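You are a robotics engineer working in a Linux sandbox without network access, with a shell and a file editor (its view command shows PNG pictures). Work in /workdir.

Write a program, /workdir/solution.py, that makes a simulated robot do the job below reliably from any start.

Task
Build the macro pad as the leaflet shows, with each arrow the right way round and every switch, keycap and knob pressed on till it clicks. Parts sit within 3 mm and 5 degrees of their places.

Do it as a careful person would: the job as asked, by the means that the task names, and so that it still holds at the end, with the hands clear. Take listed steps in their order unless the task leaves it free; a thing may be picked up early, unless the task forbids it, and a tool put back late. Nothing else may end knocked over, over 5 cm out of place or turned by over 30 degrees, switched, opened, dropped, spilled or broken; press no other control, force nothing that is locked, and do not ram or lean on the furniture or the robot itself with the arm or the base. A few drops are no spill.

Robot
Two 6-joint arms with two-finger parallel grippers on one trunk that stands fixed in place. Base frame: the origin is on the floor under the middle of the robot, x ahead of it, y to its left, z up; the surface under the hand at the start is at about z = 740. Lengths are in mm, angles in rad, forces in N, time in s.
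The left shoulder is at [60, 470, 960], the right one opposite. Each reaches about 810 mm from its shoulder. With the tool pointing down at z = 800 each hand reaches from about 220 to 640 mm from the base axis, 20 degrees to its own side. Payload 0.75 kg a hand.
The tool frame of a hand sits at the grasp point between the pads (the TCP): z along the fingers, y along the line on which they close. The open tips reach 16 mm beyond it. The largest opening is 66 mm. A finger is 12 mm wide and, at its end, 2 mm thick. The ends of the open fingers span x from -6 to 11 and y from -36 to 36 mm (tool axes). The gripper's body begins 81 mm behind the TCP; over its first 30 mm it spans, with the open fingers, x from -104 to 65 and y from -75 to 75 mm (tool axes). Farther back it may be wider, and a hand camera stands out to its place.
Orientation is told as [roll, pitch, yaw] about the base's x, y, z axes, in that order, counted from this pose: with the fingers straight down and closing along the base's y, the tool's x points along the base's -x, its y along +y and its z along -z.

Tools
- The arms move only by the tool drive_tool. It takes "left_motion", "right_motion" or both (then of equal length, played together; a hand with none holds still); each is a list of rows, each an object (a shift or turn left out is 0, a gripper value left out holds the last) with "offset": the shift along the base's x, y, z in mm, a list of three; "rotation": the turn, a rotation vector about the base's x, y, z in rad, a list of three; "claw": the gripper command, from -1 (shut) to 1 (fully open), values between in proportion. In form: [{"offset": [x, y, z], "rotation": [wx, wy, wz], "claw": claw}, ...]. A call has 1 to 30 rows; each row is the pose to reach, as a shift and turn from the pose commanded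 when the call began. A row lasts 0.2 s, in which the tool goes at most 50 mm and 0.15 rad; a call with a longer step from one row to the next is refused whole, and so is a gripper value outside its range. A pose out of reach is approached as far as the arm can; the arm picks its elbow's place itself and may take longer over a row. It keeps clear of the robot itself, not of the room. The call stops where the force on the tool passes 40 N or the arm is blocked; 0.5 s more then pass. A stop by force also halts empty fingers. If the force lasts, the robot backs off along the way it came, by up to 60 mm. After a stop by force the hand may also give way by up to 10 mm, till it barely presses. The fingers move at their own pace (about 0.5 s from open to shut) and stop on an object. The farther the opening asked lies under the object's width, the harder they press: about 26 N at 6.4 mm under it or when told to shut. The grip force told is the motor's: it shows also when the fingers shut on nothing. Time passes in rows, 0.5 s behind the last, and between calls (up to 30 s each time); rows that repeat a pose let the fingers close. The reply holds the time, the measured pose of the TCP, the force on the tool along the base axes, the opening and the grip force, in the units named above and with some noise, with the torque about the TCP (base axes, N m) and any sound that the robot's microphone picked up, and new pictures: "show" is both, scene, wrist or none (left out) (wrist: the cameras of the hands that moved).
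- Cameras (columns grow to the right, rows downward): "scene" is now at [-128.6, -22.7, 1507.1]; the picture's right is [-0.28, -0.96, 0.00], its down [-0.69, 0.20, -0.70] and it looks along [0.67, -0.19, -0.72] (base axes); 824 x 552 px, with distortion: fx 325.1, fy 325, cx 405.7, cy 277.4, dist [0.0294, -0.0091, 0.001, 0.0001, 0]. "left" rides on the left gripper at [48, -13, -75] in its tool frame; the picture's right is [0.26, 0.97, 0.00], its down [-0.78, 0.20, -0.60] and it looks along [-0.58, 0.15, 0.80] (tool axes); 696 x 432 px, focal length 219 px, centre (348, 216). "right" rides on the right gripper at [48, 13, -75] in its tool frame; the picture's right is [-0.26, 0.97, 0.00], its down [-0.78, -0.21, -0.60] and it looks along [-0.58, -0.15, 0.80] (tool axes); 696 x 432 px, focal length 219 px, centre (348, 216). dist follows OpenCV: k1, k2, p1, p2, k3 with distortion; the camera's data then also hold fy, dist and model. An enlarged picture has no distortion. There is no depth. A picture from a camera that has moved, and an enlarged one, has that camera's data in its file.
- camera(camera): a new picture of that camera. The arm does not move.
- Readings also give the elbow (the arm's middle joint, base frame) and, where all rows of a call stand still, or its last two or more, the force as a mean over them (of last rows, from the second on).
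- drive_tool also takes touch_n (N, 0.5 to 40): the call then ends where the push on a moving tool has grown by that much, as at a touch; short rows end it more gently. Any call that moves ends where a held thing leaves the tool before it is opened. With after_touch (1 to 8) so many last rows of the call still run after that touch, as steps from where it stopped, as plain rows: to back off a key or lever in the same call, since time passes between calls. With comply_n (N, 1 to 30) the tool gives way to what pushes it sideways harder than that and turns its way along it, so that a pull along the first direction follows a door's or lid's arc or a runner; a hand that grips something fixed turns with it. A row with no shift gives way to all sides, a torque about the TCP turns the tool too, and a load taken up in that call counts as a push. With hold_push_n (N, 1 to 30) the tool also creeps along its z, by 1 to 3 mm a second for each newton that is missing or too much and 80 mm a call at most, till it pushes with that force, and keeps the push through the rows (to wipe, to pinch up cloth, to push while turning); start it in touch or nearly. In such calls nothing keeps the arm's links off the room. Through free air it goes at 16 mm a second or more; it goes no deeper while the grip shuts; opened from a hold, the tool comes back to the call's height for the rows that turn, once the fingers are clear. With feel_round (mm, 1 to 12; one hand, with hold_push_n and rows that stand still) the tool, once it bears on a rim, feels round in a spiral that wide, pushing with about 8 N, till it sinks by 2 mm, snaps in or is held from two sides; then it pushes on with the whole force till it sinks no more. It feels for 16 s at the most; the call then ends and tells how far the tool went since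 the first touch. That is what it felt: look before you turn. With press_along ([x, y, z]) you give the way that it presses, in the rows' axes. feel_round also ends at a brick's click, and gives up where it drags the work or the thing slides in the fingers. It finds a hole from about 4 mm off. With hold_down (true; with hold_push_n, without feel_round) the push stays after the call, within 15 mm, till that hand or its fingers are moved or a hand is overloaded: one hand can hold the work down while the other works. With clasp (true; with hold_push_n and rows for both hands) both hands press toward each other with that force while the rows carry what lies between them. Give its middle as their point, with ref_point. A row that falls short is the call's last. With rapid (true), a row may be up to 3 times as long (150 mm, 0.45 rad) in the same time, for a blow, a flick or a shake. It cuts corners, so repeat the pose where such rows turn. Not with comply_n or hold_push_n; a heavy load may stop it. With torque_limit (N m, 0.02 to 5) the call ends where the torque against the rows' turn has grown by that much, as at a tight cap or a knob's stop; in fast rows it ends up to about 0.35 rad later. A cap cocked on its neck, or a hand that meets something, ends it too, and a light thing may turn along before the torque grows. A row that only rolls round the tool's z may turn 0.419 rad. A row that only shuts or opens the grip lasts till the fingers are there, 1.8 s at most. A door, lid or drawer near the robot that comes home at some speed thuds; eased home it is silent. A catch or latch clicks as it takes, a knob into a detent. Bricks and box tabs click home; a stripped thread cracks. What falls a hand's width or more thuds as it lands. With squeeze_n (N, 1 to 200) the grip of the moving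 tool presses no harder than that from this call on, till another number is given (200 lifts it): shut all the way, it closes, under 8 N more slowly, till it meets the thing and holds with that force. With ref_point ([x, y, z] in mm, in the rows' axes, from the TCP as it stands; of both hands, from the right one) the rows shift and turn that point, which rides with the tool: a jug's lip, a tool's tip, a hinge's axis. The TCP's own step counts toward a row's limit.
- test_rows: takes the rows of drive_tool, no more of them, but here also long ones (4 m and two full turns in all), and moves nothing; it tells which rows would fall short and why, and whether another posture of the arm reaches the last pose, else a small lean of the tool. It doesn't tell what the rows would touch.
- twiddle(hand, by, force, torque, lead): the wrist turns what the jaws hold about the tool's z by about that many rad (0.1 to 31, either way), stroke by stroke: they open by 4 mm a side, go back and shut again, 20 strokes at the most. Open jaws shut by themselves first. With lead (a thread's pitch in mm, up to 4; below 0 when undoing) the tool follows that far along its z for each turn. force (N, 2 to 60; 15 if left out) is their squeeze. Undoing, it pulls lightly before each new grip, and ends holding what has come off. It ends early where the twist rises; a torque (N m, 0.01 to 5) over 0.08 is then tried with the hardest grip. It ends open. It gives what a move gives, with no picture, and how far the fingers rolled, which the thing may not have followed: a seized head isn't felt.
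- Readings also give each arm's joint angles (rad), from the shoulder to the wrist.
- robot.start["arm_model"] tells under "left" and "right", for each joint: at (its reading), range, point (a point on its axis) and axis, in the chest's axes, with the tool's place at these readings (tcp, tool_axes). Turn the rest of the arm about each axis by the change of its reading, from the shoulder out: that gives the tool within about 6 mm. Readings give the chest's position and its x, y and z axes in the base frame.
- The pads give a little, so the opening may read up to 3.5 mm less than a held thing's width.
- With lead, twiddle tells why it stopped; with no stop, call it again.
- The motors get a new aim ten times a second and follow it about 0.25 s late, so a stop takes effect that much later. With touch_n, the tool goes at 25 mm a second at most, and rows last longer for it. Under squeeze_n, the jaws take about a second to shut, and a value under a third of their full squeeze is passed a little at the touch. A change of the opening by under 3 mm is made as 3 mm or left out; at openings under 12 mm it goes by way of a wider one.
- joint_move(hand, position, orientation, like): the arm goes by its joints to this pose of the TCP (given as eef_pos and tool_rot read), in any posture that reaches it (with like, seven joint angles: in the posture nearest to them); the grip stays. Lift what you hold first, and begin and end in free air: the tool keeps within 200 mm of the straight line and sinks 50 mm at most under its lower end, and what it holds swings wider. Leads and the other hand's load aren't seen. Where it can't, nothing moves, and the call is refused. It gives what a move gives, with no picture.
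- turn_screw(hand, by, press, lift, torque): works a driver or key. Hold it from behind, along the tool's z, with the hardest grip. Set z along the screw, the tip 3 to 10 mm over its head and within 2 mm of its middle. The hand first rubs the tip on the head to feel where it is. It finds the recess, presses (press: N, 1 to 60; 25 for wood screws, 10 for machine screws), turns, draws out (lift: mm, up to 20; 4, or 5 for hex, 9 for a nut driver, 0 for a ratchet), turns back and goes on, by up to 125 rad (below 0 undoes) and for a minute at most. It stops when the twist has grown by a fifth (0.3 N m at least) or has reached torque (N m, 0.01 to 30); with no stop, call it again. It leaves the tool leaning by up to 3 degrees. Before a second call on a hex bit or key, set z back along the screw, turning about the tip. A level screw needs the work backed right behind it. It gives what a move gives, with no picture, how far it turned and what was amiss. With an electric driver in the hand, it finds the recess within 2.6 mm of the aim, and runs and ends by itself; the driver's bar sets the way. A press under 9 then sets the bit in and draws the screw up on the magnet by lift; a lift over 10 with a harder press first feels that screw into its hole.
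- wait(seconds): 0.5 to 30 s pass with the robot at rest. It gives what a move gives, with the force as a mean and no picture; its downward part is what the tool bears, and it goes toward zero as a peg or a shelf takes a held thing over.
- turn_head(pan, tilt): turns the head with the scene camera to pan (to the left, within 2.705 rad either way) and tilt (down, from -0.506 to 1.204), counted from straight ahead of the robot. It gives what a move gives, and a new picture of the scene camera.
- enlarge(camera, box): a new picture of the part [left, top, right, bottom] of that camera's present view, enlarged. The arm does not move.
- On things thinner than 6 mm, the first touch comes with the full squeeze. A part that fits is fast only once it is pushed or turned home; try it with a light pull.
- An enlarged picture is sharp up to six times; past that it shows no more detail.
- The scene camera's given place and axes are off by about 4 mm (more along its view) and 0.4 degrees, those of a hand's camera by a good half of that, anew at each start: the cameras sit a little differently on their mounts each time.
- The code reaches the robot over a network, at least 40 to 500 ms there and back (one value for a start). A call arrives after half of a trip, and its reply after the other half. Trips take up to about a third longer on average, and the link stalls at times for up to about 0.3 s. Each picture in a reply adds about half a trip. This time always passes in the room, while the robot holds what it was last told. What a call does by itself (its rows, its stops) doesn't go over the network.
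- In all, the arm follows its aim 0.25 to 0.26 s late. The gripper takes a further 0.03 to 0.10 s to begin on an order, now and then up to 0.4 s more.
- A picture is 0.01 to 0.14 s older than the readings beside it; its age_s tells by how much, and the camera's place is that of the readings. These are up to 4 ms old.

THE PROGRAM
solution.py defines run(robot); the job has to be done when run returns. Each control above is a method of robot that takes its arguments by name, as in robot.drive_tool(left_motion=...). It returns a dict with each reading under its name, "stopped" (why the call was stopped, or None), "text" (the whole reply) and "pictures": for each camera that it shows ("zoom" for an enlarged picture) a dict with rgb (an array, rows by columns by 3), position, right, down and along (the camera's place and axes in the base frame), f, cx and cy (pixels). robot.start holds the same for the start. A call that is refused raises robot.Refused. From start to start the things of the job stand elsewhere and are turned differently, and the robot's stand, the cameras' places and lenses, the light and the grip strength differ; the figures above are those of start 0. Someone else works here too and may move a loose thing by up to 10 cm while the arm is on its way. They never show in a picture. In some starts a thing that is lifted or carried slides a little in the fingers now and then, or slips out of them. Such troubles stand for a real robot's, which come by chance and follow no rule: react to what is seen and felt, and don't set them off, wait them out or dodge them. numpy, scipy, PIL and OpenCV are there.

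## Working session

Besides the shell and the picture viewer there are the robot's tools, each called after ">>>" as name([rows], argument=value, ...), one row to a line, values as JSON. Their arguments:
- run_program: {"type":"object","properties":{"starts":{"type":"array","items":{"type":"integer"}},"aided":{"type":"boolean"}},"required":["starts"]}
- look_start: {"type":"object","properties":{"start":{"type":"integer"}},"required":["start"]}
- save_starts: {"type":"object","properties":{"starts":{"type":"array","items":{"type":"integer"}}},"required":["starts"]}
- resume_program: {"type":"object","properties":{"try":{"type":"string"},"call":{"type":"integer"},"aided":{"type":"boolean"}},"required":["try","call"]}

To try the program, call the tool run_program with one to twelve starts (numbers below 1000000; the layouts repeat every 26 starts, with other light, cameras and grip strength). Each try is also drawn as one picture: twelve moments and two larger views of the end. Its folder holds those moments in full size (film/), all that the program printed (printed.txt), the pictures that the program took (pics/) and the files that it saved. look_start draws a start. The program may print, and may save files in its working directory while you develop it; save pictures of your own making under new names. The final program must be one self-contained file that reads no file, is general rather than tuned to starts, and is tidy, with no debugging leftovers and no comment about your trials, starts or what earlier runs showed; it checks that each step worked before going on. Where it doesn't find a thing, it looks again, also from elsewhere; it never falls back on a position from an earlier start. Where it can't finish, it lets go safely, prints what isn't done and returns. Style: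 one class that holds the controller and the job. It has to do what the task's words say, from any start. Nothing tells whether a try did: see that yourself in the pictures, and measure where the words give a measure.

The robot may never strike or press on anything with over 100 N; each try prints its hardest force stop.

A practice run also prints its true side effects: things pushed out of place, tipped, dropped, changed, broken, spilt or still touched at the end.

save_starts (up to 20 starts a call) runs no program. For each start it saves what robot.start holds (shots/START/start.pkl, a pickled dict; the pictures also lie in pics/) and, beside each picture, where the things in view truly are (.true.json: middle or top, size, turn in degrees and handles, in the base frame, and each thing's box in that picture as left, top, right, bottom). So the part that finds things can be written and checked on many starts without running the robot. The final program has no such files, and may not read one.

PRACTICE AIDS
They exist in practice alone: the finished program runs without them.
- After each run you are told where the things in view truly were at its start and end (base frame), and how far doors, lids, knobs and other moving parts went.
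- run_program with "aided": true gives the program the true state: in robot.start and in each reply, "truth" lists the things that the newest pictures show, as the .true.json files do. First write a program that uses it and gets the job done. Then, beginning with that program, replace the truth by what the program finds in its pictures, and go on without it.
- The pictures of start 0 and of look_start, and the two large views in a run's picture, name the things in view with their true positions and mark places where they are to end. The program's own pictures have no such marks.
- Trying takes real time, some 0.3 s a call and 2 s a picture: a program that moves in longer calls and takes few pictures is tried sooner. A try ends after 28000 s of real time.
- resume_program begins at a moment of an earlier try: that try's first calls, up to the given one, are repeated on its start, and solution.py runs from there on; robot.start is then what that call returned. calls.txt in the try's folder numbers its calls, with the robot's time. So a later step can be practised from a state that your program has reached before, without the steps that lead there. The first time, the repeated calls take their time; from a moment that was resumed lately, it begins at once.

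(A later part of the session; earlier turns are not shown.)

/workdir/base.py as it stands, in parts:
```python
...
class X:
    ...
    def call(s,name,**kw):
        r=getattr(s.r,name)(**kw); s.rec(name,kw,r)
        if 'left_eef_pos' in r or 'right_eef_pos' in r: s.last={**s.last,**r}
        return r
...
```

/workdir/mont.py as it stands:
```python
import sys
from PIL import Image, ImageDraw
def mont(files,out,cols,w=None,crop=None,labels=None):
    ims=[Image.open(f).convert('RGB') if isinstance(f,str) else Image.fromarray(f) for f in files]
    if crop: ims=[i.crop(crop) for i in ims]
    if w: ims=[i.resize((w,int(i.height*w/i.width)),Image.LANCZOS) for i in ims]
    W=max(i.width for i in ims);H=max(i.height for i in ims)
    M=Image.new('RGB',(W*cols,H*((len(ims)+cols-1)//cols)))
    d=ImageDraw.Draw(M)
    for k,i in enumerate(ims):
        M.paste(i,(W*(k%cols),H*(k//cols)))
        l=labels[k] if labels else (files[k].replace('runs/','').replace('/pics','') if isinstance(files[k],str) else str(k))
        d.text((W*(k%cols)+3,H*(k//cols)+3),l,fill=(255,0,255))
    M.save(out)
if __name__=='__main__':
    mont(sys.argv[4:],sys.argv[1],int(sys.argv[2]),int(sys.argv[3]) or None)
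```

>>> run_program(starts=[3,4,5,7,14,16,19,20], aided=true)

```text
start 3: the program ran to its end; ended at 263 s after 126 calls; force stops 0; side effects: none; picture: runs/034_start3/film.png
truly, at the start (base frame, mm): macro pad case middle [451.0, -55.0, 750.0], turned 2.0 degrees; keypad circuit board middle [492.0, 64.0, 765.0], turned 92.0 degrees; switch plate middle [327.0, -243.0, 756.0], turned -101.0 degrees; key switch middle [416.0, 123.0, 748.0], turned -60.0 degrees; red keycap middle [416.0, -219.0, 746.0], turned -33.0 degrees; key switch middle [405.0, 42.0, 748.0], turned -57.0 degrees; orange keycap middle [622.0, -237.0, 746.0], turned 37.0 degrees; key switch middle [470.0, 85.0, 748.0], turned -90.0 degrees; yellow keycap middle [569.0, -237.0, 746.0], turned 39.0 degrees; key switch middle [470.0, 35.0, 748.0], turned -90.0 degrees; green keycap middle [557.0, -138.0, 746.0], turned 64.0 degrees; blue keycap middle [495.0, -317.0, 746.0], turned -57.0 degrees; purple keycap middle [405.0, -261.0, 746.0], turned -74.0 degrees; gold knob middle [558.0, 107.0, 748.0], turned 108.0 degrees; silver knob middle [474.0, -191.0, 748.0], turned -56.0 degrees; board rest middle [330.0, -15.0, 747.0], turned -90.0 degrees
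truly, at the end (base frame, mm): macro pad case middle [448.0, -59.0, 750.0], turned 3.0 degrees; keypad circuit board middle [448.0, -56.0, 761.0], turned 3.0 degrees; switch plate middle [447.0, -56.0, 756.0], turned 3.0 degrees; key switch middle [416.0, 123.0, 748.0], turned -60.0 degrees; red keycap middle [416.0, -219.0, 746.0], turned -33.0 degrees; key switch middle [405.0, 42.0, 748.0], turned -57.0 degrees; orange keycap middle [622.0, -237.0, 746.0], turned 37.0 degrees; key switch middle [470.0, 85.0, 748.0], turned -90.0 degrees; yellow keycap middle [569.0, -237.0, 746.0], turned 39.0 degrees; key switch middle [470.0, 35.0, 748.0], turned -90.0 degrees; green keycap middle [557.0, -138.0, 746.0], turned 64.0 degrees; key switch middle [520.0, 85.0, 748.0], turned -90.0 degrees; blue keycap middle [495.0, -317.0, 746.0], turned -57.0 degrees; key switch middle [520.0, 35.0, 748.0], turned -90.0 degrees; purple keycap middle [405.0, -261.0, 746.0], turned -74.0 degrees; gold knob middle [558.0, 107.0, 748.0], turned 108.0 degrees
Trouble: the board is not where it was
Trouble: the plate is not where it was
B+P+ real 320

start 4: the program ran to its end; ended at 338 s after 143 calls; force stops 0; side effects: none; picture: runs/034_start4/film.png
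truly, at the start (base frame, mm): macro pad case middle [519.0, 32.0, 750.0], turned -119.0 degrees; keypad circuit board middle [322.0, 157.0, 760.0], turned 77.0 degrees; switch plate middle [302.0, -92.0, 756.0], turned -101.0 degrees; key switch middle [436.0, 215.0, 748.0], turned -108.0 degrees; red keycap middle [499.0, -164.0, 746.0], turned -112.0 degrees; key switch middle [420.0, 13.0, 748.0], turned -86.0 degrees; orange keycap middle [404.0, -45.0, 746.0], turned 170.0 degrees; key switch middle [420.0, 123.0, 748.0], turned -113.0 degrees; yellow keycap middle [406.0, -171.0, 746.0], turned 9.0 degrees; key switch middle [464.0, 151.0, 748.0], turned -70.0 degrees; green keycap middle [497.0, -102.0, 746.0], turned -89.0 degrees; key switch middle [562.0, 199.0, 748.0], turned -68.0 degrees; blue keycap middle [470.0, -240.0, 746.0], turned -110.0 degrees; key switch middle [424.0, 88.0, 748.0], turned -84.0 degrees; purple keycap middle [377.0, -108.0, 746.0], turned 75.0 degrees; gold knob middle [562.0, 152.0, 748.0], turned -19.0 degrees
truly, at the end (base frame, mm): macro pad case middle [392.0, 3.0, 750.0], turned -57.0 degrees; keypad circuit board middle [395.0, 5.0, 761.0], turned -57.0 degrees; switch plate middle [395.0, 4.0, 756.0], turned -57.0 degrees; key switch middle [436.0, 215.0, 748.0], turned -108.0 degrees; red keycap middle [499.0, -164.0, 746.0], turned -112.0 degrees; key switch middle [516.0, 172.0, 748.0], turned -13.0 degrees; orange keycap middle [293.0, 21.0, 746.0], turned 167.0 degrees; key switch middle [420.0, 123.0, 748.0], turned -113.0 degrees; yellow keycap middle [406.0, -171.0, 746.0], turned 9.0 degrees; key switch middle [464.0, 151.0, 748.0], turned -70.0 degrees; green keycap middle [497.0, -102.0, 746.0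], turned -89.0 degrees; key switch middle [562.0, 199.0, 748.0], turned -68.0 degrees; blue keycap middle [470.0, -240.0, 746.0], turned -110.0 degrees; key switch middle [411.0, 181.0, 748.0], turned -35.0 degrees; purple keycap middle [377.0, -108.0, 746.0], turned 75.0 degrees; gold knob middle [562.0, 152.0, 748.0], turned -19.0 degrees
Trouble: the arm has fallen short
B+P+ real 362

start 5: the program ran to its end; ended at 249 s after 136 calls; force stops 0; side effects: none; picture: runs/034_start5/film.png
truly, at the start (base frame, mm): macro pad case middle [550.0, 64.0, 750.0], turned -84.0 degrees; keypad circuit board middle [336.0, 143.0, 757.0], turned -111.0 degrees; switch plate middle [304.0, -51.0, 756.0], turned -85.0 degrees; key switch middle [420.0, 270.0, 748.0], turned -100.0 degrees; red keycap middle [472.0, 21.0, 746.0], turned 58.0 degrees; key switch middle [442.0, 66.0, 748.0], turned -75.0 degrees; orange keycap middle [574.0, -42.0, 746.0], turned 167.0 degrees; key switch middle [418.0, 233.0, 748.0], turned -86.0 degrees; yellow keycap middle [565.0, -97.0, 746.0], turned -141.0 degrees; key switch middle [553.0, 199.0, 748.0], turned -93.0 degrees; green keycap middle [461.0, -76.0, 746.0], turned 138.0 degrees; key switch middle [469.0, 260.0, 748.0], turned -114.0 degrees; blue keycap middle [460.0, -174.0, 746.0], turned -170.0 degrees; key switch middle [473.0, 172.0, 748.0], turned -60.0 degrees; purple keycap middle [403.0, -80.0, 746.0], turned 129.0 degrees; gold knob middle [590.0, 212.0, 748.0], turned -32.0 degrees
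truly, at the end (base frame, mm): macro pad case middle [477.0, 158.0, 750.0], turned -15.0 degrees; keypad circuit board middle [477.0, 161.0, 761.0], turned -15.0 degrees; switch plate middle [478.0, 160.0, 756.0], turned -14.0 degrees; key switch middle [420.0, 270.0, 748.0], turned -100.0 degrees; red keycap middle [472.0, 21.0, 746.0], turned 58.0 degrees; key switch middle [442.0, 66.0, 748.0], turned -75.0 degrees; orange keycap middle [574.0, -42.0, 746.0], turned 167.0 degrees; key switch middle [418.0, 233.0, 748.0], turned -86.0 degrees; yellow keycap middle [565.0, -97.0, 746.0], turned -141.0 degrees; key switch middle [553.0, 199.0, 748.0], turned -93.0 degrees; green keycap middle [461.0, -76.0, 746.0], turned 138.0 degrees; key switch middle [469.0, 260.0, 748.0], turned -114.0 degrees; blue keycap middle [460.0, -174.0, 746.0], turned -170.0 degrees; key switch middle [510.0, 238.0, 748.0], turned -27.0 degrees; purple keycap middle [403.0, -80.0, 746.0], turned 129.0 degrees; gold knob middle [590.0, 212.0, 748.0], turned -32.0 degrees
Trouble: the board is not where it was
Trouble: the board is not where it was
B+P+ real 330

start 7: the program ran to its end; ended at 195 s after 102 calls; force stops 0; side effects: none; picture: runs/034_start7/film.png
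truly, at the start (base frame, mm): macro pad case middle [470.0, 109.0, 750.0], turned 170.0 degrees; keypad circuit board middle [338.0, 306.0, 749.0], turned 147.0 degrees; switch plate middle [328.0, 60.0, 756.0], turned -87.0 degrees; key switch middle [462.0, 190.0, 748.0], turned -84.0 degrees; red keycap middle [521.0, -12.0, 746.0], turned -81.0 degrees; key switch middle [382.0, 211.0, 748.0], turned -127.0 degrees; orange keycap middle [471.0, -13.0, 746.0], turned -30.0 degrees; key switch middle [438.0, 283.0, 748.0], turned -110.0 degrees; yellow keycap middle [415.0, -25.0, 746.0], turned -67.0 degrees; key switch middle [579.0, 239.0, 748.0], turned -78.0 degrees; green keycap middle [459.0, 29.0, 746.0], turned 129.0 degrees; key switch middle [488.0, 275.0, 748.0], turned -121.0 degrees; blue keycap middle [512.0, -97.0, 746.0], turned -91.0 degrees; key switch middle [478.0, 237.0, 748.0], turned -80.0 degrees; purple keycap middle [366.0, -108.0, 746.0], turned 160.0 degrees; gold knob middle [567.0, 296.0, 748.0], turned -112.0 degrees
truly, at the end (base frame, mm): macro pad case middle [481.0, 113.0, 750.0], turned 170.0 degrees; keypad circuit board middle [481.0, 111.0, 761.0], turned 170.0 degrees; switch plate middle [480.0, 111.0, 756.0], turned 170.0 degrees; key switch middle [462.0, 190.0, 748.0], turned -84.0 degrees; red keycap middle [521.0, -12.0, 746.0], turned -81.0 degrees; key switch middle [382.0, 211.0, 748.0], turned -127.0 degrees; orange keycap middle [471.0, -13.0, 746.0], turned -30.0 degrees; key switch middle [438.0, 283.0, 748.0], turned -110.0 degrees; yellow keycap middle [415.0, -25.0, 746.0], turned -67.0 degrees; key switch middle [579.0, 239.0, 748.0], turned -78.0 degrees; green keycap middle [459.0, 29.0, 746.0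], turned 129.0 degrees; key switch middle [488.0, 275.0, 748.0], turned -121.0 degrees; blue keycap middle [512.0, -97.0, 746.0], turned -91.0 degrees; key switch middle [478.0, 237.0, 748.0], turned -80.0 degrees; purple keycap middle [366.0, -108.0, 746.0], turned 160.0 degrees; gold knob middle [567.0, 296.0, 748.0], turned -112.0 degrees
B+P-P+ real 260

start 14: the program ran to its end; ended at 168 s after 92 calls; force stops 0; side effects: none; picture: runs/034_start14/film.png
truly, at the start (base frame, mm): macro pad case middle [461.0, -18.0, 750.0], turned -84.0 degrees; keypad circuit board middle [578.0, -54.0, 749.0], turned 119.0 degrees; switch plate middle [309.0, -46.0, 756.0], turned -107.0 degrees; key switch middle [275.0, 133.0, 748.0], turned -58.0 degrees; red keycap middle [542.0, -102.0, 746.0], turned -97.0 degrees; key switch middle [408.0, 152.0, 748.0], turned -125.0 degrees; orange keycap middle [473.0, -161.0, 746.0], turned -41.0 degrees; key switch middle [490.0, 79.0, 748.0], turned -94.0 degrees; yellow keycap middle [512.0, -224.0, 746.0], turned 78.0 degrees; key switch middle [384.0, 76.0, 748.0], turned -97.0 degrees; green keycap middle [392.0, -161.0, 746.0], turned -123.0 degrees; key switch middle [401.0, 202.0, 748.0], turned -64.0 degrees; blue keycap middle [465.0, -242.0, 746.0], turned -73.0 degrees; key switch middle [524.0, 133.0, 748.0], turned -116.0 degrees; purple keycap middle [289.0, -197.0, 746.0], turned -106.0 degrees; gold knob middle [589.0, 126.0, 748.0], turned -29.0 degrees
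truly, at the end (base frame, mm): macro pad case middle [393.0, -31.0, 750.0], turned -103.0 degrees; keypad circuit board middle [396.0, -32.0, 761.0], turned -103.0 degrees; switch plate middle [396.0, -32.0, 756.0], turned -103.0 degrees; key switch middle [275.0, 133.0, 748.0], turned -58.0 degrees; red keycap middle [542.0, -102.0, 746.0], turned -97.0 degrees; key switch middle [408.0, 152.0, 748.0], turned -125.0 degrees; orange keycap middle [473.0, -161.0, 746.0], turned -41.0 degrees; key switch middle [490.0, 79.0, 748.0], turned -94.0 degrees; yellow keycap middle [512.0, -224.0, 746.0], turned 78.0 degrees; key switch middle [384.0, 76.0, 748.0], turned -97.0 degrees; green keycap middle [392.0, -161.0, 746.0], turned -123.0 degrees; key switch middle [401.0, 202.0, 748.0], turned -64.0 degrees; blue keycap middle [465.0, -242.0, 746.0], turned -73.0 degrees; key switch middle [524.0, 133.0, 748.0], turned -116.0 degrees; purple keycap middle [289.0, -197.0, 746.0], turned -106.0 degrees; gold knob middle [589.0, 126.0, 748.0], turned -29.0 degrees
B+P+ real 209

start 16: the program ran to its end; ended at 302 s after 159 calls; force stops 0; side effects: none; picture: runs/034_start16/film.png
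truly, at the start (base frame, mm): macro pad case middle [528.0, -6.0, 750.0], turned 4.0 degrees; keypad circuit board middle [565.0, 82.0, 749.0], turned -177.0 degrees; switch plate middle [315.0, -53.0, 756.0], turned -113.0 degrees; key switch middle [454.0, 72.0, 748.0], turned -127.0 degrees; red keycap middle [499.0, -83.0, 746.0], turned -24.0 degrees; key switch middle [420.0, 34.0, 748.0], turned -110.0 degrees; orange keycap middle [554.0, -156.0, 746.0], turned 180.0 degrees; key switch middle [476.0, 217.0, 748.0], turned -64.0 degrees; yellow keycap middle [451.0, -145.0, 746.0], turned -95.0 degrees; key switch middle [390.0, 138.0, 748.0], turned -95.0 degrees; green keycap middle [445.0, -97.0, 746.0], turned -111.0 degrees; key switch middle [469.0, 144.0, 748.0], turned -59.0 degrees; blue keycap middle [387.0, -192.0, 746.0], turned 96.0 degrees; key switch middle [520.0, 180.0, 748.0], turned -102.0 degrees; purple keycap middle [512.0, -182.0, 746.0], turned 137.0 degrees; gold knob middle [611.0, 125.0, 748.0], turned 4.0 degrees
truly, at the end (base frame, mm): macro pad case middle [415.0, -3.0, 750.0], turned -86.0 degrees; keypad circuit board middle [418.0, -4.0, 761.0], turned -86.0 degrees; switch plate middle [418.0, -4.0, 756.0], turned -86.0 degrees; key switch middle [412.0, 175.0, 748.0], turned -104.0 degrees; red keycap middle [389.0, -94.0, 746.0], turned -76.0 degrees; key switch middle [436.0, 112.0, 748.0], turned -143.0 degrees; orange keycap middle [554.0, -156.0, 746.0], turned 180.0 degrees; key switch middle [476.0, 217.0, 748.0], turned -64.0 degrees; yellow keycap middle [451.0, -145.0, 746.0], turned -95.0 degrees; key switch middle [390.0, 138.0, 748.0], turned -95.0 degrees; green keycap middle [395.0, -145.0, 746.0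], turned 173.0 degrees; key switch middle [469.0, 144.0, 748.0], turned -59.0 degrees; blue keycap middle [387.0, -192.0, 746.0], turned 96.0 degrees; key switch middle [520.0, 180.0, 748.0], turned -102.0 degrees; purple keycap middle [512.0, -182.0, 746.0], turned 137.0 degrees; gold knob middle [611.0, 125.0, 748.0], turned 4.0 degrees
Trouble: the case is not where it was
B+P+ real 349

start 19: the program ran to its end; ended at 221 s after 124 calls; force stops 0; side effects: none; picture: runs/034_start19/film.png
truly, at the start (base frame, mm): macro pad case middle [479.0, -26.0, 750.0], turned 166.0 degrees; keypad circuit board middle [445.0, 152.0, 765.0], turned -106.0 degrees; switch plate middle [309.0, -83.0, 756.0], turned -93.0 degrees; key switch middle [414.0, 198.0, 748.0], turned -78.0 degrees; red keycap middle [434.0, -172.0, 746.0], turned -104.0 degrees; orange keycap middle [530.0, -114.0, 746.0], turned -64.0 degrees; yellow keycap middle [493.0, -162.0, 746.0], turned -114.0 degrees; green keycap middle [429.0, -119.0, 746.0], turned -81.0 degrees; key switch middle [549.0, 184.0, 748.0], turned -96.0 degrees; blue keycap middle [478.0, -207.0, 746.0], turned 119.0 degrees; key switch middle [517.0, 68.0, 748.0], turned -121.0 degrees; purple keycap middle [432.0, -214.0, 746.0], turned 81.0 degrees; gold knob middle [571.0, 148.0, 748.0], turned -2.0 degrees; silver knob middle [537.0, -190.0, 748.0], turned 37.0 degrees; board rest middle [330.0, 85.0, 747.0], turned -90.0 degrees; plate rest middle [309.0, -83.0, 747.0], turned -93.0 degrees
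truly, at the end (base frame, mm): macro pad case middle [408.0, 1.0, 750.0], turned -79.0 degrees; keypad circuit board middle [411.0, 1.0, 761.0], turned -79.0 degrees; switch plate middle [410.0, 2.0, 756.0], turned -79.0 degrees; key switch middle [408.0, 203.0, 748.0], turned -83.0 degrees; red keycap middle [434.0, -172.0, 746.0], turned -104.0 degrees; key switch middle [353.0, 144.0, 748.0], turned -73.0 degrees; orange keycap middle [530.0, -114.0, 746.0], turned -64.0 degrees; key switch middle [463.0, 208.0, 748.0], turned -78.0 degrees; yellow keycap middle [493.0, -162.0, 746.0], turned -114.0 degrees; key switch middle [478.0, 160.0, 748.0], turned -83.0 degrees; green keycap middle [429.0, -119.0, 746.0], turned -81.0 degrees; key switch middle [549.0, 184.0, 748.0], turned -96.0 degrees; blue keycap middle [478.0, -207.0, 746.0], turned 119.0 degrees; key switch middle [517.0, 68.0, 748.0], turned -121.0 degrees; purple keycap middle [432.0, -214.0, 746.0], turned 81.0 degrees; gold knob middle [571.0, 148.0, 748.0], turned -2.0 degrees
Trouble: the board is not where it was
B-B+P+ real 301

start 20: the program ran to its end; ended at 303 s after 137 calls; force stops 0; side effects: none; picture: runs/034_start20/film.png
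truly, at the start (base frame, mm): macro pad case middle [460.0, 88.0, 750.0], turned -21.0 degrees; keypad circuit board middle [485.0, -91.0, 756.0], turned 22.0 degrees; switch plate middle [304.0, 36.0, 756.0], turned -95.0 degrees; key switch middle [382.0, 215.0, 748.0], turned 116.0 degrees; key switch middle [503.0, 196.0, 748.0], turned -117.0 degrees; orange keycap middle [466.0, -52.0, 746.0], turned 102.0 degrees; key switch middle [361.0, 276.0, 748.0], turned -114.0 degrees; yellow keycap middle [527.0, -125.0, 746.0], turned 112.0 degrees; key switch middle [465.0, 174.0, 748.0], turned -65.0 degrees; green keycap middle [377.0, -39.0, 746.0], turned -103.0 degrees; key switch middle [577.0, 267.0, 748.0], turned -126.0 degrees; blue keycap middle [483.0, -224.0, 746.0], turned -145.0 degrees; key switch middle [497.0, 284.0, 748.0], turned -114.0 degrees; purple keycap middle [390.0, -104.0, 746.0], turned -77.0 degrees; gold knob middle [563.0, 200.0, 748.0], turned 137.0 degrees; silver knob middle [587.0, -88.0, 748.0], turned -99.0 degrees
truly, at the end (base frame, mm): macro pad case middle [394.0, 41.0, 750.0], turned -81.0 degrees; keypad circuit board middle [396.0, 41.0, 761.0], turned -81.0 degrees; switch plate middle [397.0, 41.0, 756.0], turned -81.0 degrees; key switch middle [382.0, 215.0, 748.0], turned 116.0 degrees; red keycap middle [532.0, -80.0, 746.0], turned -77.0 degrees; key switch middle [503.0, 196.0, 748.0], turned -117.0 degrees; orange keycap middle [466.0, -52.0, 746.0], turned 102.0 degrees; key switch middle [361.0, 276.0, 748.0], turned -114.0 degrees; yellow keycap middle [527.0, -125.0, 746.0], turned 112.0 degrees; key switch middle [465.0, 174.0, 748.0], turned -65.0 degrees; green keycap middle [302.0, -66.0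, 746.0], turned -147.0 degrees; key switch middle [577.0, 267.0, 748.0], turned -126.0 degrees; blue keycap middle [483.0, -224.0, 746.0], turned -145.0 degrees; key switch middle [497.0, 284.0, 748.0], turned -114.0 degrees; purple keycap middle [390.0, -104.0, 746.0], turned -77.0 degrees; gold knob middle [563.0, 200.0, 748.0], turned 137.0 degrees
Trouble: the board is not where it was
Trouble: the board is not where it was
B+P+ real 352
```

```bash
cd /workdir
for s in 3 4 5 7 14 16 19 20; do echo "== $s"; grep -B2 'MISHAP\|laid' runs/034_start$s/log.txt | grep -v '^--\|drv\|rel' | cut -c1-125; done
```

```text
== 3
     fit 42 112 0.45 458 [-0.6 -0.3 -0.4  0.4 -0.1  0.5] sd [3.  3.1 2.3 2.3 1.7 1.6]
[42 94s] MISHAP the board is not where it was
     fit 66 112 0.56 475 [ 0.5 -0.1 -1.1 -0.7 -0.6 -0.8] sd [2.9 3.  2.2 2.3 1.7 1.6]
     fit 67 86 0.62 582 [ 0.1  0.  -0.7  0.3 -0.4 -0.7] sd [2.3 2.3 0.8 0.3 0.3 1.2]
[67 146s] laid board [ 0.6  0.2 -0.8 -0.7 -0.2 -0.1] True
     fit 90 36 0.54 552 [ 0.5 -0.6 -0.3  0.1  0.2 -0.1] sd [2.7 2.7 2.1 2.3 1.7 1.6]
[90 194s] MISHAP the plate is not where it was
     fit 117 36 0.87 520 [-1.9 -0.7 -2.4  0.1 -0.4 -0.1] sd [2.8 2.7 2.1 2.3 1.7 1.6]
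     fit 118 198 0.47 622 [-1.  -2.7  1.1 -0.3  0.3 -0.1] sd [2.3 2.3 0.7 0.3 0.3 1.2]
[118 251s] laid plate [-2.1  0.2  0.   0.1 -0.6  0. ] True
== 4
     fit 35 86 0.78 667 [ 0.3  2.1 -0.3  0.2  0.1 -0.1] sd [2.5 2.4 1.1 0.3 0.3 1.2]
[36 90s] MISHAP the arm has fallen short
     fit 68 112 0.62 616 [-0.1 -1.6  0.1 -0.1  0.4 -1.5] sd [2.7 2.8 2.2 2.3 1.7 1.6]
     fit 69 86 0.61 992 [-1.3  0.6  0.4 -0.5  0.1 -1.2] sd [2.4 2.3 0.9 0.3 0.3 1.3]
[69 161s] laid board [-0.1  1.  -0.8 -0.7  0.1  0.1] True
     fit 134 36 0.77 596 [-0.7 -0.4  0.4 -0.5 -0.7  0.1] sd [2.6 2.6 2.1 2.3 1.7 1.6]
     fit 135 198 0.64 669 [-1.   0.7  0.3 -0.4 -0.1  0.5] sd [2.3 2.3 0.6 0.3 0.3 1.2]
[135 325s] laid plate [ 0.6 -0.2 -0.6  0.2 -0.  -0.1] True
== 5
     fit 47 112 0.03 727 [-0.6  0.7  0.3  0.1  0.   0.1] sd [2.3 2.3 0.9 0.5 0.5 1.2]
[47 100s] MISHAP the board is not where it was
     fit 74 112 0.22 643 [-0.   1.   1.9  0.7  0.3  2.4] sd [2.8 2.9 2.1 2.3 1.7 1.6]
[74 148s] MISHAP the board is not where it was
     fit 104 112 0.5 454 [-2.4  0.6 -7.5  1.1 -0.8  0.3] sd [2.7 2.8 2.1 2.3 1.7 1.6]
     fit 105 86 0.54 488 [-0.4  0.  -0.1 -0.1 -0.1  0.6] sd [2.3 2.3 0.8 0.3 0.3 1.2]
[105 202s] laid board [ 0.   0.1 -1.   1.1 -0.6  0. ] True
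     fit 127 36 0.75 480 [-0.2 -0.3 -0.  -0.6 -0.6 -0.2] sd [2.6 2.7 2.1 2.3 1.7 1.6]
     fit 128 198 0.51 625 [-1.4  3.3 -0.   0.   0.2 -0.5] sd [2.3 2.3 0.7 0.3 0.3 1.2]
[128 242s] laid plate [ 0.5 -0.3 -0.2 -0.2 -0.4 -0.1] True
== 7
     fit 42 112 0.59 193 [-0.6 -0.9 -1.7 -0.2  0.1 -0.4] sd [2.8 2.9 2.2 2.3 1.7 1.6]
     fit 43 86 0.59 414 [ 4.3  0.6 -0.3  0.  -0.1 -0.1] sd [2.3 2.3 0.9 0.4 0.3 1.2]
[43 86s] laid board [-0.2 -0.  -0.5  0.6  0.1  0.1] True
     fit 66 36 0.82 565 [ 2.6 -1.3  0.8 -0.1  0.2  0.1] sd [2.7 2.8 2.1 2.3 1.7 1.6]
     fit 67 198 0.7 455 [ 1.7 -0.4 -0.  -0.  -0.   0.1] sd [2.3 2.3 0.8 0.3 0.3 1.2]
[67 132s] laid plate [-4.8 -3.6  6.6  0.1 -0.2  0. ] False
     fit 93 36 0.87 416 [ 0.7  0.2 -4.3  0.4 -0.1  0.6] sd [2.7 2.7 2.1 2.3 1.7 1.6]
     fit 94 198 0.5 717 [ 5.7  1.8 -1.1 -0.1 -0.4  0.7] sd [2.3 2.3 0.7 0.3 0.3 1.2]
[94 186s] laid plate [ 0.5  0.  -0.1 -0.2 -0.1  0.1] True
== 14
     fit 56 112 0.6 609 [ 3.2  0.8 -1.4 -0.3 -0.2 -1.1] sd [2.7 2.6 2.2 2.3 1.7 1.6]
     fit 57 86 0.44 964 [-1.1  4.6  1.5  0.2 -0.2 -1. ] sd [2.3 2.3 0.8 0.3 0.3 1.2]
[57 114s] laid board [-1.5 -1.1 -1.7  0.2 -0.3  0.4] True
     fit 83 36 0.81 468 [ 1.3  0.   0.5 -0.5 -0.3 -0.3] sd [2.6 2.6 2.1 2.3 1.7 1.6]
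     fit 84 198 0.48 702 [-1.1  3.  -0.   0.2  0.2 -0.3] sd [2.3 2.3 0.7 0.3 0.3 1.2]
[84 161s] laid plate [ 0.3  0.  -0.1  0.6 -0.4 -0. ] True
== 16
     fit 95 112 0.62 638 [ 0.8  0.1 -1.7 -0.4  0.5 -0.4] sd [2.8 2.7 2.1 2.3 1.7 1.6]
     fit 96 86 0.57 1034 [-2.3 -1.3  0.3 -0.2 -0.2 -0.6] sd [2.5 2.3 0.7 0.3 0.3 1.3]
[96 199s] laid board [ 0.2  0.2 -0.7 -0.7  0.1 -0. ] True
     fit 121 36 0.6 605 [-0.6 -1.7  0.5 -0.3 -0.2  0. ] sd [2.7 2.6 2.1 2.3 1.7 1.6]
     fit 122 198 0.44 826 [-0.6  1.  -0.5  0.   0.2  0.1] sd [2.3 2.3 0.7 0.3 0.3 1.2]
[122 244s] MISHAP the case is not where it was
     fit 149 36 0.82 473 [ 0.6  0.6 -0.7  0.  -0.2 -0.1] sd [2.7 2.6 2.1 2.3 1.7 1.6]
     fit 150 198 0.5 727 [-3.7  4.1  0.   0.2  0.3  0.2] sd [2.3 2.3 0.7 0.3 0.3 1.2]
[150 293s] laid plate [ 0.4 -0.1  0.   0.5 -0.4 -0.1] True
== 19
     fit 29 112 0.09 510 [-15.    1.9  -8.9  -2.5  -1.8  -1.2] sd [3.5 2.5 4.9 2.4 2.4 1.2]
[29 57s] MISHAP the board is not where it was
     fit 56 112 0.59 424 [-5.6 -3.5  0.4  1.   1.1 -7.5] sd [2.9 3.1 2.3 2.3 1.7 1.6]
     fit 57 86 0.51 573 [ 3.3  0.5  0.8  0.  -0.  -1. ] sd [2.3 2.3 1.1 0.3 0.3 1.2]
[57 104s] laid board [-5.1  0.2  8.9  0.2 -0.3 -5.4] False
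     fit 79 112 0.67 240 [-1.1  0.2 -1.6 -0.2  0.4  0.8] sd [2.8 2.9 2.2 2.3 1.7 1.6]
     fit 80 86 0.57 606 [-0.  -0.4 -0.   0.4  0.1  0.5] sd [2.4 2.4 0.9 0.3 0.3 1.2]
[80 144s] laid board [-0.5 -0.3 -0.5  0.3 -0.  -0. ] True
     fit 115 36 0.77 531 [-0.   2.9 -2.9 -0.1 -0.4  0.1] sd [2.7 2.7 2.1 2.3 1.7 1.6]
     fit 116 198 0.47 656 [-2.2  1.3  0.  -0.2  0.1 -0. ] sd [2.3 2.3 0.7 0.3 0.3 1.2]
[116 213s] laid plate [-0.6  0.  -0.1  0.4 -0.1  0.1] True
== 20
     fit 67 112 0.47 304 [ 2.4 -1.1  0.1  0.5  0.6 -4.4] sd [2.7 2.7 2.2 2.3 1.7 1.6]
[67 168s] MISHAP the board is not where it was
     fit 80 112 0.43 557 [-1.9 -0.1  1.  -0.4  0.3  0. ] sd [3.4 2.3 4.6 2.4 2.4 1.2]
[80 196s] MISHAP the board is not where it was
     fit 104 112 0.62 580 [ 1.7  0.4 -1.  -0.1  0.9 -0.7] sd [2.7 2.8 2.1 2.3 1.7 1.6]
     fit 105 86 0.65 735 [-0.8 -0.1 -0.2 -0.  -0.2 -0.6] sd [2.3 2.3 0.8 0.3 0.3 1.2]
[105 245s] laid board [ 0.4  0.4 -0.9 -1.1  0.1 -0.3] True
     fit 128 36 0.61 582 [ 0.7  1.1 -0.5 -0.4 -0.5 -0. ] sd [2.6 2.7 2.1 2.3 1.7 1.6]
     fit 129 198 0.56 641 [-0.7  1.8 -0.4  0.1 -0.1  0.1] sd [2.3 2.3 0.7 0.3 0.3 1.2]
[129 292s] laid plate [ 0.5  0.5 -0.7  0.4 -0.4 -0. ] True
```

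```bash
cd /workdir && cat > tmp/fm.py <<'E'
import sys,os
run=sys.argv[1];fs=[]
for a in sys.argv[2:]:
    p=a.split(':');fs.append(f'runs/{run}_start{p[0]}/fit_{int(p[1]):04d}_{p[2] if len(p)>2 else 0}.jpg')
os.system('python3 mont.py tmp/m.png %d %d '%((3,560) if len(fs)>4 else (2,696))+' '.join(fs))
E
python3 tmp/fm.py 034 3:42 3:90 3:118 5:47 5:74 16:122 19:29 20:67 20:80 7:66 19:56 14:57
```

```text
(no output)
```

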